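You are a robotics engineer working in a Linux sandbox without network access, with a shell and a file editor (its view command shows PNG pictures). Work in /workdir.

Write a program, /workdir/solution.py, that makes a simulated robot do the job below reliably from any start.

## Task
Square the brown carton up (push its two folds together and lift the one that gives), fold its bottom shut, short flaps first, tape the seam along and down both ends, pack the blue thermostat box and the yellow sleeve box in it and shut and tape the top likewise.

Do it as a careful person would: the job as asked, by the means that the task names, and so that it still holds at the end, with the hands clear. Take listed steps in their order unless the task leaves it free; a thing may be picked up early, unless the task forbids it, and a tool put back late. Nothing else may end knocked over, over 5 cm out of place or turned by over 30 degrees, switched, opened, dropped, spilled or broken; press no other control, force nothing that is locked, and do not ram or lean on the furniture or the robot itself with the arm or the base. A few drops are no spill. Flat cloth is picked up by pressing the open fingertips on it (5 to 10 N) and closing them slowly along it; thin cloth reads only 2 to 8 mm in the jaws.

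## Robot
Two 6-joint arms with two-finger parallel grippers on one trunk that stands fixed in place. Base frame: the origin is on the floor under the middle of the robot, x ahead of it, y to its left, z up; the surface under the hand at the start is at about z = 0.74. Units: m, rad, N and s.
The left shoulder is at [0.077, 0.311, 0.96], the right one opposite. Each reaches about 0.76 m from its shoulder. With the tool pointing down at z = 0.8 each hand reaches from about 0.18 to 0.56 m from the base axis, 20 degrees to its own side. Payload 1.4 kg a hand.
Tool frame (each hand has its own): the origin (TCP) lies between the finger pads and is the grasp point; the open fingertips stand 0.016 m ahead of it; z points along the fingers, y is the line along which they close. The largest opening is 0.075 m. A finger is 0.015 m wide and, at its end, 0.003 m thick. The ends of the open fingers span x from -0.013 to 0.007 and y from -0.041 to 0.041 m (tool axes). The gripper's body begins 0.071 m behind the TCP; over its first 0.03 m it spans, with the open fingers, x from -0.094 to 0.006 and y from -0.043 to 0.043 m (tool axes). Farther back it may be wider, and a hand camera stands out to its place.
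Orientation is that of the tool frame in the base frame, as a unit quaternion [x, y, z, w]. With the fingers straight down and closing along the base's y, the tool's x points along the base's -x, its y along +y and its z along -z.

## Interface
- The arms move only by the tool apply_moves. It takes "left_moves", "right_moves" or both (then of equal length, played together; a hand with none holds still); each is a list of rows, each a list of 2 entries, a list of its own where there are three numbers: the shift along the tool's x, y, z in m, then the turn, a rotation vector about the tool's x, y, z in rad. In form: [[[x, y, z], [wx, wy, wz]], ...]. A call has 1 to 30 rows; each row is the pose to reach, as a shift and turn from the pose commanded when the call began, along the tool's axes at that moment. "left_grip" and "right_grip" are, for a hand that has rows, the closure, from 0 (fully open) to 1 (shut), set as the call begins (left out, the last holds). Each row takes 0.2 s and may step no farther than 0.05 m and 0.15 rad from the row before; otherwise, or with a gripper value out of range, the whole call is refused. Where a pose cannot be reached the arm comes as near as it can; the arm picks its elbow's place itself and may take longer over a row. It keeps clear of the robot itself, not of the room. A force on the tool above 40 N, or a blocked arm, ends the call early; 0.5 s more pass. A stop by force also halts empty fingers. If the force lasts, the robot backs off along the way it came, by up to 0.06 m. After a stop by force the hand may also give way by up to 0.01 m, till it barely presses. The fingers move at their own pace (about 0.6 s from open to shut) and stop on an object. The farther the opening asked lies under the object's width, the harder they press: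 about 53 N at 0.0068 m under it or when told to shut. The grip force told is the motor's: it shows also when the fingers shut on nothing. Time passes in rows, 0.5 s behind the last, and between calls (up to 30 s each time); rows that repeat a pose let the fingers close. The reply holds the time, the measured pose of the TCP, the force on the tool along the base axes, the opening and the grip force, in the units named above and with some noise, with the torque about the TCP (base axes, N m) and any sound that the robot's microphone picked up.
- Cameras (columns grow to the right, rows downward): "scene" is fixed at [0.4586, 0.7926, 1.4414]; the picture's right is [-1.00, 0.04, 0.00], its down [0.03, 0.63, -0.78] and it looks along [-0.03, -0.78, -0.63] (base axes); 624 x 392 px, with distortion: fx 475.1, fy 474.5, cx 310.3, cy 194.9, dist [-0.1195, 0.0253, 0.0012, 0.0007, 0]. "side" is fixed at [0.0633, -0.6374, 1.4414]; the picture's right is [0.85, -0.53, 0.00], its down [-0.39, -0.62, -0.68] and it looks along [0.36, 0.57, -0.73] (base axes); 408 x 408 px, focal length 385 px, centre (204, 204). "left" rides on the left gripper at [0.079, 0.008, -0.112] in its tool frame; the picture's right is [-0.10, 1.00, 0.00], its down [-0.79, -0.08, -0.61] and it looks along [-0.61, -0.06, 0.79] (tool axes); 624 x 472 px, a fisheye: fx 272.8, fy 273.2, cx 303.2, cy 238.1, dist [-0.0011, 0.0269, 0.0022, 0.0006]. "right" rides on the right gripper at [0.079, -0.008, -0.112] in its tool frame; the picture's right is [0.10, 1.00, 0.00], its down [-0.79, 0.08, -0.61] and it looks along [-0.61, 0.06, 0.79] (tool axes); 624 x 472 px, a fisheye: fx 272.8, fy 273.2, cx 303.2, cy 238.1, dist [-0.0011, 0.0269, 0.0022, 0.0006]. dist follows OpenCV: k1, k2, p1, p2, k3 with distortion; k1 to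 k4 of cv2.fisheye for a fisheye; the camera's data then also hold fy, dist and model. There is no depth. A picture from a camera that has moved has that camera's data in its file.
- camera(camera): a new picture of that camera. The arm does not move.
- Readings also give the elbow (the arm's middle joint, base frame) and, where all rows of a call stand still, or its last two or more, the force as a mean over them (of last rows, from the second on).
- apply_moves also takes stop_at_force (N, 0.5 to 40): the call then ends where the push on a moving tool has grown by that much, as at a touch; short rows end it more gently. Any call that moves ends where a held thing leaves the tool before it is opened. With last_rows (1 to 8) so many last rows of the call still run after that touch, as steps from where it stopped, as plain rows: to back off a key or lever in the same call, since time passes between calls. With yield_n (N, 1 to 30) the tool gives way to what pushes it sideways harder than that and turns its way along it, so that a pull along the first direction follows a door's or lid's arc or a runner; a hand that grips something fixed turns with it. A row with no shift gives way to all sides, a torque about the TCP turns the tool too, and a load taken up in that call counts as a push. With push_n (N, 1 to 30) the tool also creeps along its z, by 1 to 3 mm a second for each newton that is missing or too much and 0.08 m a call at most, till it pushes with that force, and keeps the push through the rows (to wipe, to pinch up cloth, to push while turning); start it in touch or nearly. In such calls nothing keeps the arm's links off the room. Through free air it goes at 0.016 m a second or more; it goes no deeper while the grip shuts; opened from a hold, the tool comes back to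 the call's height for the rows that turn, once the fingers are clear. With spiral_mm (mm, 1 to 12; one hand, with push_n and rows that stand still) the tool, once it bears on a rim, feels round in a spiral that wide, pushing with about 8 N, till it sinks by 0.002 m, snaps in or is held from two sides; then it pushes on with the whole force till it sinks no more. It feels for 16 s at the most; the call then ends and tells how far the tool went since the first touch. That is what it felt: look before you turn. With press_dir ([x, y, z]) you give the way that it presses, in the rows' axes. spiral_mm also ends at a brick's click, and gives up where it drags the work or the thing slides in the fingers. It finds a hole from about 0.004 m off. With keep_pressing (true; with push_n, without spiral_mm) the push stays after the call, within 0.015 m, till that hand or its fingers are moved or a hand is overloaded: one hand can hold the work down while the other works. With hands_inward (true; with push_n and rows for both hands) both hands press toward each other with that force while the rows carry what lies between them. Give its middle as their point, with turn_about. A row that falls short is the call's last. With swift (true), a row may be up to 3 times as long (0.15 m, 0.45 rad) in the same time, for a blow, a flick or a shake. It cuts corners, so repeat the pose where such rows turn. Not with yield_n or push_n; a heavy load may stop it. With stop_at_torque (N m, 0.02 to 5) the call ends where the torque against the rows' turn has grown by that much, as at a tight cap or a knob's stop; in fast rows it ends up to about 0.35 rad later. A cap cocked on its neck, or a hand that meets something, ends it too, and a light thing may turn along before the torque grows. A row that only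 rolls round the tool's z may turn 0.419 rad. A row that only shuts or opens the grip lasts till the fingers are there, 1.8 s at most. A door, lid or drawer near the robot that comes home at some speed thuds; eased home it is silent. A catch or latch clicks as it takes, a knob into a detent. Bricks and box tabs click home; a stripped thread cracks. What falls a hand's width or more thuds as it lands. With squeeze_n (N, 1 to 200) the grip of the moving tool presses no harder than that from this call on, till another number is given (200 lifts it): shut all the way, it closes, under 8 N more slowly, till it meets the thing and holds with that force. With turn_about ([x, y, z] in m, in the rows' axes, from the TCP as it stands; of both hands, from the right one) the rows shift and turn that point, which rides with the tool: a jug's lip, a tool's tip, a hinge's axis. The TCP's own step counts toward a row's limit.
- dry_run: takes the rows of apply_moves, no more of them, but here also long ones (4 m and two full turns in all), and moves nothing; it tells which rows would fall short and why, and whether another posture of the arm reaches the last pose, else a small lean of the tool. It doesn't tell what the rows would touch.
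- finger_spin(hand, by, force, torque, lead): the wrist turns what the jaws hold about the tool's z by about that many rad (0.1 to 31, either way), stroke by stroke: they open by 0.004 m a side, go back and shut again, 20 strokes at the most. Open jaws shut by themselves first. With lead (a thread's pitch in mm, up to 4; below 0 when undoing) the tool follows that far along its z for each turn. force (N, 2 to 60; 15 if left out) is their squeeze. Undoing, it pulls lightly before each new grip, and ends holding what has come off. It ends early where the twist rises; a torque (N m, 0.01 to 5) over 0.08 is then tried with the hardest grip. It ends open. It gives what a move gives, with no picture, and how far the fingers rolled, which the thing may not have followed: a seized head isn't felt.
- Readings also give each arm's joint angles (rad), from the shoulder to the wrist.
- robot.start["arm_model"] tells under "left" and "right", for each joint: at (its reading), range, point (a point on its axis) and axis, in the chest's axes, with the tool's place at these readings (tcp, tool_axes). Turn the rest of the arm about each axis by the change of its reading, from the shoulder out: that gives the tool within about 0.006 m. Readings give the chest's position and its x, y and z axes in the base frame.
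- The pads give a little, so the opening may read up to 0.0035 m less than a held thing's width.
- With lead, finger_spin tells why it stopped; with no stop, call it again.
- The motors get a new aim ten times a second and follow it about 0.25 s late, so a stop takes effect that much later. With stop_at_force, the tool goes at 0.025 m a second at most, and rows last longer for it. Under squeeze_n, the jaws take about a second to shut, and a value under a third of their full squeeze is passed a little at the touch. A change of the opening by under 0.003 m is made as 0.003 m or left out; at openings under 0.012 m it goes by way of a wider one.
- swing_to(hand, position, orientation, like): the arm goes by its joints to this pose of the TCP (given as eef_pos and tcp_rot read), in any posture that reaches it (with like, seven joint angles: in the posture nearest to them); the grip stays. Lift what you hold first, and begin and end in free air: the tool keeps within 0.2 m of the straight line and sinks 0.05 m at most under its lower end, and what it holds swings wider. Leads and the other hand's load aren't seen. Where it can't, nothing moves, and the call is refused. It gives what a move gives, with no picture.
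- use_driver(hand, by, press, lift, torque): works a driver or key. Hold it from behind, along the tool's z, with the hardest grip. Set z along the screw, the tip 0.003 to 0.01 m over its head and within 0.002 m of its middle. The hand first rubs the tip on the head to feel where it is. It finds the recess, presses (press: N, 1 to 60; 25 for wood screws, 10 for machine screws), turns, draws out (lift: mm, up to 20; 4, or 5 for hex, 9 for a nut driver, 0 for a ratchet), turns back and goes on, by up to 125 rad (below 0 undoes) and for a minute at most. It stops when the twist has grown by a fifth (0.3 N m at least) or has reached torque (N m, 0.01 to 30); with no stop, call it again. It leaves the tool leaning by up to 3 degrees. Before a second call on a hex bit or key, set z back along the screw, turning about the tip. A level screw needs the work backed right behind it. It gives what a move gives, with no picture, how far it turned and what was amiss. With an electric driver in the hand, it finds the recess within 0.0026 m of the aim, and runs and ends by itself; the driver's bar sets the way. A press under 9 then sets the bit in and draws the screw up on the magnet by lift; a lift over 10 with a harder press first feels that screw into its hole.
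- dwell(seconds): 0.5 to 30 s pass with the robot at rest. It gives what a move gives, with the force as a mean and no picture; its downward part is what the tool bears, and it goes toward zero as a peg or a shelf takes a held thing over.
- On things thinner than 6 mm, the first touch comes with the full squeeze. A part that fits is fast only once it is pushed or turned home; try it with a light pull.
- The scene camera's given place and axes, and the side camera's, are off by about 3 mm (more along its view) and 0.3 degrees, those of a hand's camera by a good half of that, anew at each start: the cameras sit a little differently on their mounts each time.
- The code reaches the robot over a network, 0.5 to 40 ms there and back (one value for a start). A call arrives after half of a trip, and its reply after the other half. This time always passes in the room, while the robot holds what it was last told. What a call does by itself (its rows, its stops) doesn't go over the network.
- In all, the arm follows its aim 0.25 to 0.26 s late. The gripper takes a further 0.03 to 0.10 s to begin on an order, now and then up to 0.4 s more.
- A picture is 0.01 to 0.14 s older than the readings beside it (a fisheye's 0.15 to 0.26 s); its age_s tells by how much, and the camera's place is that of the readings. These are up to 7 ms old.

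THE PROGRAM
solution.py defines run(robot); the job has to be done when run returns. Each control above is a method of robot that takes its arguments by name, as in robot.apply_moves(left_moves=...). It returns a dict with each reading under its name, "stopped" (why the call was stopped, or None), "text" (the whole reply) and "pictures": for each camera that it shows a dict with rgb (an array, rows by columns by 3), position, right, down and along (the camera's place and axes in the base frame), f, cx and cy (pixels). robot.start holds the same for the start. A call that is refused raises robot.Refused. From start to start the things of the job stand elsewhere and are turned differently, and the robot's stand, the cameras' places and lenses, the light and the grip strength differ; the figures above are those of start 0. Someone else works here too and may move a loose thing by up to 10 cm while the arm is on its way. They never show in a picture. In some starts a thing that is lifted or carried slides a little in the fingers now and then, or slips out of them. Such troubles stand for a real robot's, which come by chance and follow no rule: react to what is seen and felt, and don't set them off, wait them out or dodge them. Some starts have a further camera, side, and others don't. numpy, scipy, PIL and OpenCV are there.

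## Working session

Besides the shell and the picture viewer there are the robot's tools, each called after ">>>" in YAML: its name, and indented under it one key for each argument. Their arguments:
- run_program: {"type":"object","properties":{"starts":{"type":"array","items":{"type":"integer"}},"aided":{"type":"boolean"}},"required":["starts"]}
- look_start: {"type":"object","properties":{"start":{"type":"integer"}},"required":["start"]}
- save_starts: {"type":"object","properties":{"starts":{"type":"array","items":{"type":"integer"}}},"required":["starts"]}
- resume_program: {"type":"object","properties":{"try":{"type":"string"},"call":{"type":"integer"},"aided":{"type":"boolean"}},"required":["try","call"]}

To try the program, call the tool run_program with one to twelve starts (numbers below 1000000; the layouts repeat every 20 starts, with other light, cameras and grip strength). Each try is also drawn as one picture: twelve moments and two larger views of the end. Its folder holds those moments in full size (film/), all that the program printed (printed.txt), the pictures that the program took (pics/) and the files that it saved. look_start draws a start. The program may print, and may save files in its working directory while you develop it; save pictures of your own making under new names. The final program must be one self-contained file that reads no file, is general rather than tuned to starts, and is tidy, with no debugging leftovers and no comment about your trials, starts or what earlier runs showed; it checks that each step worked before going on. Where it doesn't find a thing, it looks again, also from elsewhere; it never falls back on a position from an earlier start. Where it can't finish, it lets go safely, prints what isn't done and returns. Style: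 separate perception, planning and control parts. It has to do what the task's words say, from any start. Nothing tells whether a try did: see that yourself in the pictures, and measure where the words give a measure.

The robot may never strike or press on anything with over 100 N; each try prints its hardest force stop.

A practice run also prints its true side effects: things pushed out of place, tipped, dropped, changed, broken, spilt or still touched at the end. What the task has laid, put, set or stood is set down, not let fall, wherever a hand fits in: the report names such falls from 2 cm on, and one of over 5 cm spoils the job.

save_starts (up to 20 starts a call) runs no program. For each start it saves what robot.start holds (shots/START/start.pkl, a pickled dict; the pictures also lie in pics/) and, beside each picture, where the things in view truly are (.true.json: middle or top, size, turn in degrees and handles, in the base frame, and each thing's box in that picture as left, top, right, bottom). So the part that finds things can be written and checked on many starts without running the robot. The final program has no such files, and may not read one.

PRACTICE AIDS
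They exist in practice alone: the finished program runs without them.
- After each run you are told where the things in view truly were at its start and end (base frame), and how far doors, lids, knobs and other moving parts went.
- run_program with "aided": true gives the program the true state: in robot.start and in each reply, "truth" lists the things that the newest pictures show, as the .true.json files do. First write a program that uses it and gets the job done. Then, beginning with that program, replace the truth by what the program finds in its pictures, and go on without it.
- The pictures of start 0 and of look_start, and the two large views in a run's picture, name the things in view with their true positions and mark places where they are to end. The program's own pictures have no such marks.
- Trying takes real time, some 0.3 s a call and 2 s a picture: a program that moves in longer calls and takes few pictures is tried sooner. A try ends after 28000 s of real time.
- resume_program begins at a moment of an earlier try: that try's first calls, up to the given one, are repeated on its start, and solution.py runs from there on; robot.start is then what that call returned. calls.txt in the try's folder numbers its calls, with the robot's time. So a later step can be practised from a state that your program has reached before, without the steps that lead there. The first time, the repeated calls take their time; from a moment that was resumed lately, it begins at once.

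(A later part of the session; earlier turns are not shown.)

```bash
cd /workdir; cat src/a_geom.py src/b_things.py
```

```text
"""Erects a carton, packs two boxes in it and tapes it shut, with two arms.

The parts are geometry, perception, planning, control and the steps of the job.
Places are in the base frame, in metres and newtons. Angles that are written out are degrees.
"""
from itertools import product

import cv2
import numpy as np
from scipy.spatial.transform import Rotation

# ---------------------------------------------------------------------------------------------
# Geometry
# ---------------------------------------------------------------------------------------------

DEG = np.pi / 180
TABLE = 0.74
X, Y, Z = np.eye(3)
DOWN = np.diag([-1.0, 1.0, -1.0])
HANDS = ("left", "right")
SIDE = {"left": 1.0, "right": -1.0}
OTHER = {"left": "right", "right": "left"}


class Trouble(Exception):
    """A step did not work."""


def unit(v):
    v = np.asarray(v, float)
    return v / (np.linalg.norm(v, axis=-1, keepdims=True) + 1e-12)


def about(axis, angle):
    """Rotations about a coordinate axis (0, 1 or 2), for an angle or an array of them in rad."""
    i, j = (axis + 1) % 3, (axis + 2) % 3
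    R = np.zeros(np.shape(angle) + (3, 3))
    R[..., axis, axis] = 1
    R[..., i, i] = R[..., j, j] = np.cos(angle)
    R[..., j, i] = np.sin(angle)
    R[..., i, j] = -R[..., j, i]
    return R


def rx(degrees):
    return about(0, degrees * DEG)


def ry(degrees):
    return about(1, degrees * DEG)


def rz(degrees):
    return about(2, degrees * DEG)


def sin(degrees):
    return np.sin(degrees * DEG)


def cos(degrees):
    return np.cos(degrees * DEG)


def wrap(degrees, period=360):
    return (degrees + period / 2) % period - period / 2


def from_rotvec(w):
    return Rotation.from_rotvec(w).as_matrix()


def to_rotvec(R):
    return Rotation.from_matrix(R).as_rotvec()


def frame(z, x):
    """The rotation with this z axis whose x axis is nearest to the one given."""
    z = unit(z)
    x = unit(np.asarray(x, float) - z * (z @ x))
    return np.column_stack([x, np.cross(z, x), z])


def heading(azimuth, dip=0.0):
    return np.array([cos(azimuth) * cos(dip), sin(azimuth) * cos(dip), -sin(dip)])


class Pose:
    """A place and an orientation; pose @ other composes poses or carries points."""

    def __init__(self, p=(0, 0, 0), R=np.eye(3)):
        self.p, self.R = np.array(p, float), np.array(R, float)

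    def __matmul__(self, other):
        if isinstance(other, Pose):
            return Pose(self.p + self.R @ other.p, self.R @ other.R)
        return self.p + np.asarray(other, float) @ self.R.T

    def inv(self):
        return Pose(-self.R.T @ self.p, self.R.T)

    def shifted(self, d):
        return Pose(self.p + d, self.R)

    def raised(self, dz):
        return self.shifted(Z * dz)

    def backed(self, distance):
        return self.shifted(-self.R[:, 2] * distance)

    def toward(self, other, share):
        turn = to_rotvec(self.R.T @ other.R)
        return Pose(self.p + share * (other.p - self.p), self.R @ from_rotvec(share * turn))

    def apart(self, other):
        """Distance and angle in degrees between two poses."""
        turn = np.linalg.norm(to_rotvec(self.R.T @ other.R))
        return np.linalg.norm(self.p - other.p), turn / DEG

    @property
    def yaw(self):
        return np.arctan2(self.R[1, 0], self.R[0, 0]) / DEG


def on_table(x, y, yaw, z=0.0):
    return Pose([x, y, TABLE + z], rz(yaw))


# An arm has six joints, counted without the fixed third reading.

JOINT_LOW = np.array([-2.583, -1.535, 0.49, -1.535, 0.035, -2.059])
JOINT_HIGH = np.array([3.019, 2.059, 3.054, 1.535, 3.106, 2.059])
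UPPER_ARM = np.array([0, 0, 0.264])
FOREARM = np.array([0.245, 0, 0.06])
WRIST = np.array([0, 0, -0.074])
HAND = np.array([0.044, 0, 0.1663])
FINGERTIP = np.array([0, 0, 0.016])
OPEN = 0.075
MOTOR_STIFFNESS = np.array([120, 120, 120, 13, 13, 10])
LINK_GIVE = np.array([0, 0.05, 0.06, 0.35, 0.5, 0]) * DEG
# How far an arm may truly be from its readings: joint angles, base, camera place, camera axes.
ARM_DOUBTS = np.array([0.5, 0.7, 0.6, 4, 1.6, 4] + [0.003] * 3 + [0.0017] * 3 + [0.2] * 3)


def row_of_spheres(a, b, count, radius):
    return [(*p, radius) for p in np.linspace(a, b, count)]


# The arm's bulk, as spheres (x, y, z, radius) in the frames of its links.
LINK_SPHERES = (
    np.array(row_of_spheres((0, 0, 0.05), UPPER_ARM, 5, 0.042)),
    np.array(row_of_spheres((0, 0.018, 0), (0.06, 0.018, 0.06), 2, 0.04)
             + row_of_spheres((0, -0.018, 0), (0.06, -0.018, 0.06), 2, 0.04)
             + row_of_spheres((0.1, 0, 0.06), FOREARM, 5, 0.034)),
    np.array(row_of_spheres((0, 0, 0), WRIST, 3, 0.037) + [(0.05, 0, -0.074, 0.03)]))
BODY_SPHERES = np.array(
    [(x, y, -0.088, 0.021) for x in (-0.074, -0.044, -0.014) for y in (-0.024, 0.024)]
    + row_of_spheres((-0.044, 0, -0.12), (-0.044, 0, -0.175), 3, 0.033)
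    + row_of_spheres((0.005, 0, -0.143), (0.055, 0, -0.132), 3, 0.009)
    + [(0.086, 0, -0.128, 0.021)])
FINGER_SPHERES = np.array([
    (0, 0.002, 0.009, 0.007), (-0.008, 0.006, -0.008, 0.011), (-0.008, 0.011, -0.03, 0.014),
    (-0.032, 0.011, -0.032, 0.013), (-0.011, 0.015, -0.055, 0.017),
    (-0.044, 0.015, -0.053, 0.017), (-0.078, 0.015, -0.056, 0.017)])


def hand_spheres(opening):
    finger = FINGER_SPHERES + [0, opening / 2, 0, 0]
    return np.vstack([finger, finger * [1, -1, 1, 1], BODY_SPHERES])


def nudged(pose, change):
    """A pose shifted (m) and turned (degrees) along its own axes."""
    return pose @ Pose(change[:3], from_rotvec(change[3:] * DEG))


def joint_margin(q):
    return np.minimum(q - JOINT_LOW, JOINT_HIGH - q).min(axis=-1)


class Arm:
    """An arm's kinematics in terms of its readings. Without errors (see ARM_DOUBTS) it is the
    ideal arm that the robot itself reckons with; with them, the arm as it truly stands."""

    def __init__(self, hand, errors=None):
        self.hand, self.sign = hand, -SIDE[hand]
        self.base = np.array([0.06, 0.3 * SIDE[hand], 0.96])
        self.offsets, self.give, self.mount_error = np.zeros(6), np.zeros(6), np.zeros(6)
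        if errors is not None:
            # The readings' place is true at the arm's home, whatever the joints' errors are.
            home = Pose([0.35, 0.3 * SIDE[hand], 0.95], DOWN)
            q = self.joints(home)
            self.offsets, self.give, self.mount_error = errors[:6] * DEG, LINK_GIVE, errors[9:]
            self.base = self.base + home.p - self.tool(q).p + errors[6:9]

    def links(self, q):
        """Origins and rotations of upper arm, forearm, wrist and tool, for arrays of angles."""
        q, s = np.asarray(q, float) + self.offsets, self.sign
        waist = about(2, s * q[..., 0])
        upper = waist @ about(1, q[..., 1])
        fore = upper @ about(1, q[..., 2] - np.pi / 2)
        wrist = fore @ about(1, q[..., 3] - np.pi / 2)
        tool = wrist @ about(0, -s * (q[..., 4] - np.pi / 2)) @ about(2, -s * q[..., 5]) @ DOWN
        shoulder = self.base + 0.02 * waist[..., 0]
        elbow = shoulder + upper @ UPPER_ARM
        bend = elbow + fore @ FOREARM
        return (shoulder, upper), (elbow, fore), (bend, wrist), (
            bend + wrist @ WRIST + tool @ HAND, tool)

    def torques(self, q, loads):
        """Joint torques with which the hand exerts these (force, point) loads."""
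        (shoulder, upper), (elbow, _), (bend, wrist), (_, tool) = self.links(q)
        s, centre = self.sign, bend + wrist @ WRIST
        points = np.array([self.base, shoulder, elbow, bend, centre, centre])
        axes = np.array([s * Z, *[upper[:, 1]] * 3, -s * wrist[:, 0], s * tool[:, 2]])
        return sum((np.cross(at - points, force) * axes).sum(axis=1) for force, at in loads)

    def sag(self, q):
        """How far the links give under the arm's own weight."""
        if not self.give.any():
            return 0
        tcp, tool = self.links(q)[3]
        torques = self.torques(q, [(-7 * Z, tcp + tool @ [-0.04, 0, -0.095])])
        return self.give * torques * [0, 3.9, 1.7, 1.5, 1, 0]

    def tool(self, q):
        return Pose(*self.links(q + self.sag(q))[3])

    def camera(self, q, mount):
        return nudged(self.tool(q) @ mount, self.mount_error)

    def joints(self, pose):
        """Elbow-up readings for a tool pose; beyond reach the arm is stretched toward it."""
        centre = pose.p - pose.R @ HAND - self.base
        waist = np.arctan2(centre[1], centre[0])
        M = about(2, -waist) @ pose.R @ DOWN
        pitch = np.arctan2(M[0, 2], M[2, 2])
        sway, roll = -np.arcsin(np.clip(M[1, 2], -1, 1)), np.arctan2(M[1, 0], M[1, 1])
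        out = np.hypot(centre[0], centre[1]) - 0.02 - WRIST[2] * np.sin(pitch)
        up = centre[2] - WRIST[2] * np.cos(pitch)
        a, b = UPPER_ARM[2], np.linalg.norm(FOREARM)
        bend = np.arccos(np.clip((out * out + up * up - a * a - b * b) / (2 * a * b), -1, 1))
        shoulder = np.arctan2(out, up) - np.arctan2(b * np.sin(bend), a + b * np.cos(bend))
        elbow, s = bend + np.arctan2(FOREARM[2], FOREARM[0]), self.sign
        q = np.array([s * waist, shoulder, elbow, pitch - shoulder - elbow + np.pi,
                      np.pi / 2 - s * sway, -s * roll]) - self.offsets
        return q - self.sag(q)

    def margin(self, q):
        """How far the joints are from their limits, in rad."""
        return np.minimum(joint_margin(q), joint_margin(q + self.offsets))

    def spheres(self, q, tool_spheres):
        """Centres (..., n, 3) and radii (n) of the arm with the given spheres on its tool."""
        groups = LINK_SPHERES + (tool_spheres,)
        centres = [origin[..., None, :] + group[:, :3] @ np.swapaxes(R, -1, -2)
                   for (origin, R), group in zip(self.links(q), groups)]
        return np.concatenate(centres, axis=-2), np.concatenate([g[:, 3] for g in groups])


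IDEAL = {hand: Arm(hand) for hand in HANDS}


class Block:
    """A box with its pose at the middle."""

    def __init__(self, pose, size):
        self.pose, self.half = pose, np.array(size, float) / 2

    def distance(self, points):
        beyond = np.abs((points - self.pose.p) @ self.pose.R) - self.half
        return np.linalg.norm(np.maximum(beyond, 0), axis=-1) + np.minimum(beyond.max(axis=-1), 0)

    def corners(self):
        signs = [(x, y, z) for x in (-1, 1) for y in (-1, 1) for z in (-1, 1)]
        return self.pose @ (self.half * signs)

    def grown(self, border):
        return Block(self.pose, 2 * (self.half + border))

    def spheres(self):
        """Spheres (x, y, z, radius) that roughly fill it."""
        radius = np.clip(self.half.min(), 0.01, 0.02)
        reaches = np.maximum(self.half - 0.8 * radius, 0)
        grid = product(*[np.linspace(-r, r, int(np.ceil(1.2 * r / radius - 0.3)) + 1) * (r > radius / 4)
                         for r in reaches])
        return np.array([(*(self.pose @ point), radius) for point in grid])


SHELF = Block(Pose([0.045, 0, 0.825]), [0.254, 0.864, 0.062])
MAST = Block(Pose([-0.06, 0, 1.3]), [0.07, 0.07, 0.9])


# ---------------------------------------------------------------------------------------------
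# The things of the job, as sets of blocks with a few named measures
# ---------------------------------------------------------------------------------------------

class Thing:
    """Something on the table or, with the tool's pose as its origin, in a hand.

    Its measures are attributes; but() gives a changed copy. blocks() are the parts that have its
    colour, solids() all that an arm could run into.
    """

    origin = Pose(Z * TABLE)
    x = y = z = yaw = pitch = roll = 0.0

    def __init__(self, **measures):
        self.__dict__.update(measures)

    def but(self, **measures):
        return type(self)(**{**self.__dict__, **measures})

    @property
    def base(self):
        turn = rz(self.yaw) @ ry(self.pitch) @ rx(self.roll)
        return self.origin @ Pose([self.x, self.y, self.z], turn)

    def at(self, pose):
        """A copy with its base at this pose."""
        local = self.origin.inv() @ pose
        angles = Rotation.from_matrix(local.R).as_euler("ZYX", degrees=True)
        return self.but(**dict(zip(("x", "y", "z", "yaw", "pitch", "roll"), [*local.p, *angles])))

    def moved_from(self, other):
        """How far it lies from another estimate; a degree counts as 2 mm."""
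        distance, angle = self.base.apart(other.base)
        return distance + 0.002 * angle

    def solids(self):
        return self.blocks()

    def probes(self):
        """Points in its base frame, and whether they show its colour (1) or not (-1)."""
        blocks = self.blocks()
        areas = np.array([np.sort(block.half)[1:].prod() for block in blocks])
        rng = np.random.default_rng(0)
        points = [block.pose @ (block.half * 0.95 * np.sin(rng.uniform(-1.6, 1.6, (count, 3))))
                  for block, count in zip(blocks, np.ceil(70 * areas / areas.sum()).astype(int))]
        points = self.base.inv() @ np.vstack(points)
        return points, np.ones(len(points))


BOX_SIZE = np.array([0.135, 0.054, 0.04])


class Box(Thing):
    """One of the boxes to pack, with x along it."""

    def blocks(self):
        return [Block(self.base @ Pose(Z * BOX_SIZE[2] / 2), BOX_SIZE)]


HANDLE = np.array([-0.091, -0.017, 0.029])
ROLL = np.array([0.035, 0.009, 0.029])
ROLLER = np.array([0.1415, -0.05, 0.029])
HUB_RADIUS = 0.037


class Gun(Thing):
    """The tape gun, on its side, with x from the handle to the nose. It is known by its red."""

    name, colour = "tape gun", "red"

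    def blocks(self):
        base, across = self.base, 2 * HUB_RADIUS * 0.987
        hub = [Block(base @ Pose(ROLL + Z * 0.026, rz(turn)), [across, across * 0.199, 0.002])
               for turn in np.arange(0, 180, 22.5)]
        return [Block(base @ Pose(HANDLE), [0.124, 0.022, 0.022])] + hub

    def solids(self):
        base = self.base
        return [Block(base @ Pose(HANDLE), [0.122, 0.024, 0.024]),
                Block(base @ Pose(ROLL), [0.107, 0.107, 0.058]),
                Block(base @ Pose([0.11, -0.032, 0.029]), [0.088, 0.062, 0.058])]


class Leaflet(Thing):
    """The instruction board, leaning back from its foot. It is known by its brown drawings."""

    name, colour = "leaflet", "card"
    DRAWINGS = ((0.152, 0.195, 0.07, 0.05), (0.05, 0.195, 0.08, 0.03), (-0.15, 0.242, 0.06, 0.025),
                (0.057, 0.087, 0.06, 0.02), (-0.043, 0.075, 0.075, 0.05),
                (-0.145, 0.067, 0.085, 0.062))
    BLANKS = [(0, y, z) for y in np.linspace(-0.19, 0.19, 9) for z in (0.015, 0.14, 0.285)]

    @property
    def board(self):
        return self.base @ Pose(R=ry(28))

    def blocks(self):
        return [Block(self.board @ Pose([0, y, z]), [0.001, width, height])
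                for y, z, width, height in self.DRAWINGS]

    def solids(self):
        return [Block(self.board @ Pose([0.01, 0, 0.152]), [0.024, 0.42, 0.304]),
                Block(self.base @ Pose([0.135, 0, 0.07]), [0.12, 0.42, 0.14])]

    def probes(self):
        points, signs = super().probes()
        blanks = self.base.inv() @ self.board @ self.BLANKS
        return np.vstack([points, blanks]), np.concatenate([signs, -np.ones(len(blanks))])


LENGTH, WIDTH, HEIGHT, FLAP, CARD = 0.21, 0.15, 0.101, 0.075, 0.0036
FLAPS = ("near", "left", "far", "right")


class Carton(Thing):
    """The tube of four walls with its flaps.

    Its own frame has x across, y along the seam and z along the tube, toward the four flaps that
    are being worked on. These are named as seen from the robot and bent inward by so many degrees;
    'under' is the bend of the four at the other end. 'wall' is 90 when it is square. It lies with
    its z toward the robot, or stands.
    """

    lying, wall, under, sway = False, 90.0, 0.0, 0.0
    near = left = far = right = 0.0
    name, colour = "carton", "card"

    @property
    def pose(self):
        if self.lying:
            return self.base @ Pose(Z * (CARD + WIDTH * sin(self.wall) / 2), ry(-90))
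        below = FLAP if self.under < 45 else CARD / 2
        return self.base @ Pose(Z * below, ry(self.sway)) @ Pose(Z * HEIGHT / 2)

    @property
    def rim(self):
        """The frame at the middle of the long flaps' hinges."""
        return self.pose @ Pose(Z * HEIGHT / 2)

    def walls(self):
        """For each wall its length and its frame: x outward, y along it."""
        h, s = WIDTH * sin(self.wall) / 2, WIDTH * cos(self.wall) / 2
        walls = {"near": (LENGTH, (-h, s), 180), "far": (LENGTH, (h, -s), 0),
                 "left": (WIDTH, (0, LENGTH / 2), self.wall),
                 "right": (WIDTH, (0, -LENGTH / 2), self.wall + 180)}
        pose = self.pose
        return {name: (length, pose @ Pose([*at, 0], rz(turn)) @ Pose(X * CARD / 2))
                for name, (length, at, turn) in walls.items()}

    def hinge(self, name):
        """The frame on a flap's hinge: x outward, z along the unbent flap."""
        length, wall = self.walls()[name]
        return wall @ Pose(Z * (HEIGHT / 2 - CARD * (length == WIDTH)))

    def blocks(self):
        blocks = []
        for name, (length, wall) in self.walls().items():
            half = HEIGHT / 2 - CARD * (length == WIDTH)
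            blocks.append(Block(wall, [CARD, length, 2 * half]))
            for end, bend in ((np.eye(3), getattr(self, name)), (rx(180), self.under)):
                hinge = wall @ Pose(end[:, 2] * half, end @ ry(-bend))
                blocks.append(Block(hinge @ Pose(Z * FLAP / 2), [CARD, length - 0.005, FLAP]))
        return blocks

    def hull(self):
        """One block round it."""
        pose = self.pose
        corners = pose.inv() @ np.vstack([block.corners() for block in self.blocks()])
        low, high = corners.min(axis=0), corners.max(axis=0)
        return Block(pose @ Pose((low + high) / 2), high - low)
```

```bash
cd /workdir; cat src/c_see.py src/d_plan.py
```

```text
# ---------------------------------------------------------------------------------------------
# Perception
# ---------------------------------------------------------------------------------------------

def ramp(value, low, high):
    return np.clip((value - low) / (high - low), 0, 1)


def smooth(image, sigma):
    return cv2.GaussianBlur(image, (0, 0), sigma)


def lookup(image, uv):
    """An image's values at pixel positions (..., 2), interpolated; 0 outside of it."""
    flat = np.asarray(uv, np.float32).reshape(-1, 2)
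    count = len(flat)
    flat = np.pad(flat, ((0, -count % 256 + 256), (0, 0))).reshape(-1, 256, 2)
    values = cv2.remap(image, flat, None, cv2.INTER_LINEAR)
    return values.ravel()[:count].reshape(np.shape(uv)[:-1])


def cast(origin, rays, blocks):
    """How far each ray runs to the first block; infinity where it meets none."""
    reach = np.full(rays.shape[:-1], np.inf)
    for block in blocks:
        local = rays @ block.pose.R + 1e-12
        middle = ((block.pose.p - origin) @ block.pose.R) / local
        half = block.half / np.abs(local)
        enter, leave = (middle - half).max(axis=-1), (middle + half).min(axis=-1)
        reach = np.where((enter < leave) & (enter > 0), np.minimum(reach, enter), reach)
    return reach


FINGER_HULL = np.array([
    (x, y, z) for x, thickness, z in ((0.007, 0.003, 0.016), (-0.01, 0.003, 0.016),
                                      (0.007, 0.02, -0.03), (0.007, 0.032, -0.06),
                                      (0.007, 0.032, -0.075), (-0.094, 0.032, -0.055))
    for y in (0, thickness)])
HOUSING_HULL = np.array([(x, y, z) for x in (0.012, -0.094) for y in (-0.05, 0.05)
                         for z in (-0.066, -0.11, -0.2)])


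class Picture:
    """A picture with its lens, the camera's pose and how well that is known (m, degrees).

    'spheres' (centres, radii) and 'screens' (blocks) are what may stand in the way of the view.
    """

    def __init__(self, name, data, camera, doubt, spheres):
        self.name, self.camera, self.doubt = name, camera, doubt
        self.spheres, self.screens = spheres, []
        self.data = data #dev
        self.fisheye = data.get("model") == "fisheye"
        self.focal = np.array([data["f"], data.get("fy") or data["f"]], float)
        self.middle = np.array([data["cx"], data["cy"]], float)
        self.dist = np.zeros(5) if data.get("dist") is None else np.array(data["dist"], float)
        self.rgb = smooth(np.asarray(data["rgb"], np.float32), 0.6)
        rows, columns = np.indices(self.rgb.shape[:2])
        self.usable = np.ones(rows.shape, np.float32)
        if self.fisheye:
            self.usable[np.hypot(columns - self.middle[0], rows - self.middle[1]) > 305] = 0
        self.maps = {}
        self._balance()

    def _balance(self):
        """Colour as warmth (red over blue) and greenness, both nought for the picture's greys."""
        r, g, b = np.log(np.moveaxis(self.rgb, -1, 0) + 4)
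        warm, green = r - b, g - (r + b) / 2
        self.light = self.rgb.max(axis=-1)
        grey = (np.abs(warm) < 0.25) & (np.abs(green) < 0.06) & (np.abs(self.light - 140) < 100)
        if grey.sum() > 2000:
            warm, green = warm - np.median(warm[grey]), green - np.median(green[grey])
        self.warm, self.green = warm, green

    def hide(self, points, border=5):
        """Marks the outline round these points as not to be used."""
        outline = cv2.convexHull(self.project(points).round().astype(np.int32))
        cv2.fillConvexPoly(self.usable, outline, 0)
        cv2.polylines(self.usable, [outline], True, 0, 2 * border)

    def hide_gripper(self, tool, opening):
        self.hide(tool @ HOUSING_HULL)
        for side in (1, -1):
            self.hide(tool @ ((FINGER_HULL + Y * opening / 2) * [1, side, 1]))

    def project(self, points, camera=None):
        camera = camera or self.camera
        x, y, z = np.moveaxis((points - camera.p) @ camera.R, -1, 0)
        k = self.dist
        if self.fisheye:
            radius = np.hypot(x, y) + 1e-12
            angle = np.minimum(np.arctan2(radius, z), 1.6)
            scale = angle * np.polyval([*k[3::-1], 1], angle ** 2) / radius
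            return self.middle + self.focal * np.stack([x * scale, y * scale], axis=-1)
        x, y = x / np.maximum(z, 1e-3), y / np.maximum(z, 1e-3)
        return self.middle + self.focal * self._distort(np.stack([x, y], axis=-1))

    def _distort(self, xy):
        k, (x, y) = self.dist, np.moveaxis(xy, -1, 0)
        r2 = np.minimum(x * x + y * y, 1.2)
        gain = 1 + r2 * (k[0] + r2 * (k[1] + r2 * k[4]))
        return np.stack([x * gain + 2 * k[2] * x * y + k[3] * (r2 + 2 * x * x),
                         y * gain + k[2] * (r2 + 2 * y * y) + 2 * k[3] * x * y], axis=-1)

    def rays(self, uv, camera=None):
        seen = (np.asarray(uv, float) - self.middle) / self.focal
        if self.fisheye:
            angle = radius = np.linalg.norm(seen, axis=-1, keepdims=True) + 1e-12
            for _ in range(6):
                angle = radius / np.polyval([*self.dist[3::-1], 1], angle ** 2)
            local = np.concatenate([seen / radius * np.sin(angle), np.cos(angle)], axis=-1)
        else:
            xy = seen
            for _ in range(8):
                xy = xy + seen - self._distort(xy)
            local = unit(np.concatenate([xy, np.ones_like(xy[..., :1])], axis=-1))
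        return local @ (camera or self.camera).R.T

    def clear_view(self, points, camera=None):
        """Whether these points are in the picture with nothing before them."""
        camera = camera or self.camera
        distance = np.linalg.norm(points - camera.p, axis=-1)
        rays = unit(points - camera.p)
        clear = lookup(self.usable, self.project(points, camera)) > 0.99
        clear &= cast(camera.p, rays, [SHELF, MAST] + self.screens) > distance
        centres, radii = self.spheres[0] - camera.p, self.spheres[1] + 0.008
        along = rays @ centres.T
        hit = ((centres ** 2).sum(axis=-1) - along ** 2 < radii ** 2) & (along > 0)
        return clear & ~(hit & (along < distance[..., None] + radii)).any(axis=-1)

    def on_level(self, uv, height):
        """Where the rays through these pixels meet a level plane, 2 m away at the most."""
        rays = self.rays(uv)
        drop = np.maximum(self.camera.p[2] - height, 0.05)
        return self.camera.p + rays * np.minimum(drop / np.maximum(-rays[..., 2], 1e-3), 2)[..., None]

    def evidence(self, colour):
        """For each pixel 1 if it has the colour, -1 if not, 0 if it shows something known."""
        rows, columns = np.indices(self.usable.shape)[:, 2::4, 2::4]
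        clear = self.clear_view(self.on_level(np.stack([columns, rows], axis=-1), TABLE))
        return (2 * self.map(colour) - 1) * cv2.resize(np.float32(clear), self.usable.shape[::-1])

    def map(self, colour):
        """For each pixel, how much it looks like this colour, from 0 to 1."""
        if colour not in self.maps:
            self.maps[colour] = COLOURS[colour](self).astype(np.float32)
        return self.maps[colour]


def card_colour(p):
    return ramp(p.warm, 0.17, 0.37) * ramp(np.abs(p.green - 0.045), 0.2, 0.12)


def red_colour(p):
    return ramp(-p.green, 0.1, 0.26) * ramp(p.warm, 0.15, 0.3)


def tape_colour(p):
    return ramp(p.warm, 0.66, 0.86) * ramp(p.green, 0.0, 0.07)


def filled(colour):
    """A colour map with the white labels inside its patches filled in."""
    mask = cv2.dilate((colour > 0.5).astype(np.uint8), np.ones((3, 3)))
    hulls = np.zeros_like(mask)
    for contour in cv2.findContours(mask, cv2.RETR_EXTERNAL, cv2.CHAIN_APPROX_SIMPLE)[0]:
        cv2.fillConvexPoly(hulls, cv2.convexHull(contour), 1)
    return np.maximum(colour, cv2.erode(hulls, np.ones((3, 3))))


def blue_colour(p):
    return filled(ramp(-p.warm, 0.18, 0.45) * ramp(np.abs(p.green), 0.25, 0.15) * (p.light > 30))


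def yellow_colour(p):
    return filled(ramp(p.warm, 0.18, 0.45) * ramp(p.green / np.maximum(p.warm, 0.3), 0.2, 0.27))


COLOURS = {"card": card_colour, "red": red_colour, "tape": tape_colour, "blue": blue_colour,
           "yellow": yellow_colour}
EDGE_SPACING = 7.0


def outline(picture, camera, blocks):
    """Samples of the blocks' common outline: block numbers, points in the blocks' own frames,
    and the directions, square to the line of sight, that lead out of the outline."""
    numbers, spots, outward = [], [], []
    for number, block in enumerate(blocks):
        eye = block.pose.inv() @ camera.p
        for axis in range(3):
            i, j = (axis + 1) % 3, (axis + 2) % 3
            for a, b in ((1, 1), (1, -1), (-1, 1), (-1, -1)):
                if (a * eye[i] > block.half[i]) == (b * eye[j] > block.half[j]):
                    continue
                middle, along = np.zeros(3), np.eye(3)[axis]
                middle[[i, j]] = a * block.half[i], b * block.half[j]
                ends = unit([middle - eye + along * block.half[axis] * s for s in (1, -1)])
                count = int(np.linalg.norm(ends[0] - ends[1]) * picture.focal[0] / EDGE_SPACING)
                normal = unit(np.cross(along, middle - eye))
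                normal = block.pose.R @ normal * np.sign(normal @ middle)
                for share in (np.arange(count) + 0.5) / max(count, 1):
                    numbers.append(number)
                    spots.append(middle + along * block.half[axis] * (2 * share - 1))
                    outward.append(normal)
    numbers, spots = np.array(numbers, int), np.reshape(spots, (-1, 3))
    outward = np.reshape(outward, (-1, 3))
    points = place_spots(blocks, numbers, spots)
    keep = picture.clear_view(points, camera)
    for pixels in (0.2, 3.0):
        beside = unit(points - camera.p) + outward * pixels / picture.focal[0]
        keep &= np.isinf(cast(camera.p, beside, blocks))
    return numbers[keep], spots[keep], outward[keep]


def place_spots(blocks, numbers, spots):
    origins = np.array([block.pose.p for block in blocks])[numbers]
    rotations = np.array([block.pose.R for block in blocks])[numbers]
    return origins + np.einsum("nij,nj->ni", rotations, spots)


def find_edges(picture, camera, colour, points, outward, reach):
    """Looks along the outward directions for where the colour ends. Returns the normals, in the
    camera's frame, of the planes of sight through the edges, and which of them were found."""
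    depth = 4
    steps = np.arange(-reach - depth, reach + depth + 1) / picture.focal[0]
    sight = unit(points - camera.p)
    uv = picture.project(camera.p + sight[:, None] + outward[:, None] * steps[:, None], camera)
    profile, usable = lookup(picture.map(colour), uv), lookup(picture.usable, uv) > 0.99
    windows = np.lib.stride_tricks.sliding_window_view(profile, 2 * depth + 1, axis=1)
    whole = np.lib.stride_tricks.sliding_window_view(usable, 2 * depth + 1, axis=1).all(axis=-1)
    drop = (windows[..., :depth].mean(axis=-1) - windows[..., depth + 1:].mean(axis=-1)) * whole
    offsets = np.arange(-reach, reach + 1)
    best = np.argmax(drop - 0.25 * np.abs(offsets) / reach, axis=1)
    rows = np.arange(len(best))
    window = windows[rows, best]
    inner, outer = window[:, :2].mean(axis=1), window[:, -2:].mean(axis=1)
    share = np.clip((window - outer[:, None]) / np.maximum(inner - outer, 0.2)[:, None], 0, 1)
    angle = (offsets[best] + share.sum(axis=1) - depth - 0.5) / picture.focal[0]
    return unit(outward - sight * angle[:, None]) @ camera.R, drop[rows, best] > 0.5


class Fit:
    """Fits a thing's outline to pictures. 'doubts' names the measures that may change, and by how
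    much; each camera may shift within its own doubt.

    Afterward: thing, cameras, errors (of the measures), for each picture the edge samples that are
    'seen' and that 'match' an edge of the thing's colour, and the 'quality', their ratio over all.
    """

    EDGE_NOISE = 2.5
    further_doubts = ()

    def __init__(self, thing, doubts, pictures, reaches=(16, 10, 6, 4)):
        self.guess, self.names, self.pictures = thing, list(doubts), pictures
        self.scale = np.concatenate([list(doubts.values()), self.further_doubts]
                                    + [np.repeat(p.doubt, 3) for p in pictures])
        state = np.zeros(len(self.scale))
        for reach in reaches:
            edges = self._measure(state, reach)
            state = self._solve(state, edges, reach)
        self.thing, self.cameras = self._thing(state), self._cameras(state)
        errors = np.sqrt(np.diag(np.linalg.inv(self.information))) * self.scale
        self.errors = dict(zip(self.names, errors))
        misses = self._misses(self.thing.blocks(), self.cameras, edges)
        self.match = np.array([(np.abs(miss) < 2.5).sum() for miss in misses])
        self.quality = self.match.sum() / max(self.seen.sum(), 1)

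    def _thing(self, state):
        return self.guess.but(**{name: getattr(self.guess, name) + change
                                 for name, change in zip(self.names, state * self.scale)})

    def _mounted_cameras(self, further):
        return [picture.camera for picture in self.pictures]

    def _cameras(self, state):
        further, shifts = np.split((state * self.scale)[len(self.names):],
                                   [len(self.further_doubts)])
        return [nudged(camera, shift)
                for camera, shift in zip(self._mounted_cameras(further), shifts.reshape(-1, 6))]

    def _measure(self, state, reach):
        blocks, edges, seen = self._thing(state).blocks(), [], []
        for picture, camera in zip(self.pictures, self._cameras(state)):
            numbers, spots, outward = outline(picture, camera, blocks)
            points = place_spots(blocks, numbers, spots)
            planes, found = find_edges(picture, camera, self.guess.colour, points, outward, reach)
            edges.append((numbers[found], spots[found], planes[found]))
            seen.append(len(found))
        self.seen = np.array(seen)
        return edges

    def _misses(self, blocks, cameras, edges):
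        """For each picture, how many pixels each sample lies off its edge."""
        return [(unit(place_spots(blocks, numbers, spots) - camera.p) @ camera.R * planes).sum(axis=1)
                * picture.focal[0]
                for picture, camera, (numbers, spots, planes) in zip(self.pictures, cameras, edges)]

    def _solve(self, state, edges, reach):
        blocks, cameras = self._thing(state).blocks(), self._cameras(state)
        misses, slopes = np.concatenate(self._misses(blocks, cameras, edges)), []
        for k, varied in enumerate(state + np.eye(len(state)) * 0.01):
            scene = (self._thing(varied).blocks(), cameras) if k < len(self.names) else (
                blocks, self._cameras(varied))
            slopes.append((np.concatenate(self._misses(*scene, edges)) - misses) / 0.01)
        slopes, change = np.array(slopes), np.zeros(len(state))
        for width in np.geomspace(2 * reach, max(reach / 3, 1.5), 8):
            weights = 1 / (1 + ((misses + change @ slopes) / width) ** 2) ** 2
            weighted = slopes * weights / self.EDGE_NOISE ** 2
            self.information = weighted @ slopes.T + np.eye(len(state))
            change = -np.linalg.solve(self.information, weighted @ misses + state)
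        return state + change


class Calibration(Fit):
    """A fit that also finds one arm's errors, from its camera's pictures in several postures.
    Afterward 'arm' is the arm as it truly stands."""

    further_doubts = ARM_DOUBTS

    def __init__(self, hand, thing, doubts, pictures):
        self.hand = hand
        super().__init__(thing, doubts, pictures, (44, 30, 18, 10, 6, 4))

    def _mounted_cameras(self, further):
        self.arm = Arm(self.hand, further)
        return [self.arm.camera(p.joints, p.mount) if p.name == self.hand else p.camera
                for p in self.pictures]


def search(thing, pictures, distance=np.inf, turn=180.0):
    """Finds where on the table, within a distance and a turn of its present place, the thing best
    covers pixels of its colour. Returns it and the share of its probes that agree, per picture."""
    points, signs = thing.probes()
    maps = [picture.evidence(thing.colour) for picture in pictures]
    rng = np.random.default_rng(0)

    def offsets(yaws):
        return points @ np.swapaxes(rz(yaws), -1, -2) + Z * TABLE

    def allowed(places):
        x, y, yaw = places.T
        return places[(np.hypot(x - thing.x, y - thing.y) <= distance) & (np.abs(x - 0.52) < 0.36)
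                      & (np.abs(y + 0.2) < 0.62) & (np.abs(wrap(yaw - thing.yaw)) <= turn)]

    def agreement(places):
        world = offsets(places[:, 2]) + (places * [1, 1, 0])[:, None]
        return np.array([(lookup(evidence, picture.project(world)) * signs).mean(axis=1)
                         for picture, evidence in zip(pictures, maps)])

    places = [np.array([[thing.x, thing.y, thing.yaw]])]
    for picture, evidence in zip(pictures, maps):
        pixels = np.argwhere(evidence > 0.3)[:, ::-1]
        if len(pixels):
            yaws = thing.yaw + rng.uniform(-turn, turn, 8000)
            probes = offsets(yaws)[np.arange(len(yaws)), rng.choice(np.flatnonzero(signs > 0), 8000)]
            spots = picture.on_level(rng.choice(pixels, len(yaws)), probes[:, 2]) - probes
            places.append(allowed(np.column_stack([spots[:, :2], yaws]))[:700])
    places = np.vstack(places)
    for spread in (1, 0.6, 0.3, 0.15):
        best = places[np.argsort(-agreement(places).sum(axis=0))[:int(60 * spread)]]
        scatter = rng.normal(size=(500, 3)) * spread * [0.015, 0.015, 8]
        places = np.vstack([best, allowed(rng.choice(best, 500) + scatter)])
    scores = agreement(places)
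    best = np.argmax(scores.sum(axis=0))
    return thing.but(**dict(zip(("x", "y", "yaw"), places[best]))), scores[:, best]


# ---------------------------------------------------------------------------------------------
# Planning
# ---------------------------------------------------------------------------------------------

WANTED_GAP = 0.025


class Room:
    """What one arm has to keep clear of: the table, the robot, blocks and the other arm."""

    def __init__(self, arm, tool_spheres, blocks, other_arm=None):
        self.arm, self.tool_spheres = arm, tool_spheres
        self.blocks, self.other_arm = blocks, other_arm

    def gap(self, q, table=TABLE):
        """The least distance to anything, for arrays of joint angles."""
        centres, radii = self.arm.spheres(q, self.tool_spheres)
        gap = centres[..., 2] - table
        for block in self.blocks + [SHELF, MAST]:
            gap = np.minimum(gap, block.distance(centres))
        if self.other_arm is not None:
            others, sizes = self.other_arm
            squares = ((centres ** 2).sum(axis=-1)[..., None] + (others ** 2).sum(axis=-1)
                       - 2 * centres @ others.T)
            gap = np.minimum(gap, (np.sqrt(np.maximum(squares, 0)) - sizes).min(axis=-1))
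        return (gap - radii).min(axis=-1)


def ease(rooms, ways):
    """How easily the arms take their poses, stage by stage: the least of all gaps (the fingers may
    touch the table) and joint margins, of which 0.1 rad counts as 0.01 m."""
    worst, bulks = np.inf, []
    for hand, way in ways.items():
        room = rooms[hand]
        q = np.array([room.arm.joints(pose) for pose in way])
        worst = min(worst, 0.1 * room.arm.margin(q).min(), room.gap(q, TABLE - 0.025).min())
        bulks.append(room.arm.spheres(q, room.tool_spheres))
    if len(bulks) == 2:
        (a, a_radii), (b, b_radii) = bulks
        apart = np.linalg.norm(a[:, :, None] - b[:, None], axis=-1)
        worst = min(worst, (apart - a_radii[:, None] - b_radii).min())
    return worst


def choose(options, rate, what, enough=0.02, least=0.0):
    """The first option that rates high enough, or else the best."""
    best, best_rating = None, least
    for option in options:
        rating = rate(option)
        if rating > best_rating:
            best, best_rating = option, rating
        if rating >= enough:
            break
    if best is None:
        raise Trouble(f"the arms have no room to {what}")
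    log("choose", what, best if isinstance(best, tuple) and np.isscalar(best[0]) else "", round(best_rating, 3)) #dev
    return best


def sample_routes(knots, count):
    """Evenly spread joint angles (routes, count, 6) along routes (routes, knots, 6)."""
    legs = np.abs(np.diff(knots, axis=1)).max(axis=-1) + 1e-6
    marks = np.cumsum(legs, axis=1) - legs
    along = np.linspace(0, 1, count)[None] * legs.sum(axis=1)[:, None]
    shares = np.clip((along[:, :, None] - marks[:, None]) / legs[:, None], 0, 1)
    return knots[:, :1] + shares @ np.diff(knots, axis=1)


def find_route(room, start, goal):
    """Joint-space knots from start to goal that keep clear, as short as a random search finds."""
    rng = np.random.default_rng(0)
    ends = [(q, room.gap(q) - 0.003) for q in (start, goal)]

    def slack(knots, count):
        q = sample_routes(knots, count)
        needed = WANTED_GAP
        for end, gap in ends:
            needed = np.minimum(needed, gap + 0.03 * np.abs(q - end).max(axis=-1))
        return (room.gap(q) - needed).min(axis=1)

    best = np.array([start, goal])
    best_slack = slack(best[None], 60)[0]
    for vias, spread in ((1, 0.2), (1, 0.45), (2, 0.3), (2, 0.55), (3, 0.4), (3, 0.7), (3, 0.15)):
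        if best_slack >= 0:
            return best
        middle = sample_routes(best[None], vias + 2)[0]
        knots = middle + spread * rng.normal(size=(200, vias + 2, 6)) * [0.7, 0.7, 0.7, 1, 1, 1]
        knots = np.clip(knots, JOINT_LOW + 0.15, JOINT_HIGH - 0.15)
        knots[:, 0], knots[:, -1] = start, goal
        knots = knots[np.argsort(np.linalg.norm(np.diff(knots, axis=1), axis=-1).sum(axis=1))]
        rough = slack(knots, 14)
        for k in np.argsort(-np.minimum(rough, 0), kind="stable")[:25]:
            fine = slack(knots[k:k + 1], 80)[0]
            if fine > best_slack:
                best, best_slack = knots[k], fine
            if best_slack >= 0:
                break
    if best_slack < -0.012:
        raise Trouble(f"there is no clear way for the {room.arm.hand} arm")
    return best


def viewpoints(room, mount, target, near=0.2, far=0.42, steepness=35, gap=0.045):
    """Clear postures in which the hand's camera has the target in view, above its fingers.
    Returns their joint angles and the camera's places."""
    low, high = [-1.2, -0.6, 0.7, -1.2, 0.35, -1.85], [1.3, 1.5, 2.4, 1.35, 2.8, 1.85]
    q = np.random.default_rng(0).uniform(low, high, (70000, 6))
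    tcp, tool = room.arm.links(q)[3]
    places = tcp + tool @ mount.p
    distance = np.linalg.norm(target - places, axis=1)
    sight = np.einsum("nij,ni->nj", tool @ mount.R, unit(target - places))
    good = ((distance > near) & (distance < far) & (sight[:, 2] > 0.8)
            & (places[:, 2] - target[2] > distance * sin(steepness))
            & (np.abs(sight[:, 0]) < 0.4) & (np.abs(sight[:, 1] + 0.3) < 0.17))
    q, places = q[good], places[good]
    clear = (room.gap(q) > gap) & np.isinf(cast(target, places - target, [SHELF]))
    if not clear.any():
        raise Trouble(f"the {room.arm.hand} hand finds no place to look from")
    return q[clear], places[clear]


def spread_out(postures, start, count):
    """Some postures that differ much from each other, each followed by the nearest."""
    chosen = [postures[np.argmin(np.linalg.norm(postures - start, axis=1))]]
    while len(chosen) < count:
        apart = np.linalg.norm(postures[:, None] - chosen, axis=-1).min(axis=1)
        chosen.append(postures[np.argmax(apart)])
    tour = [start]
    while chosen:
        tour.append(chosen.pop(np.argmin(np.linalg.norm(chosen - tour[-1], axis=1))))
    return tour[1:]
```

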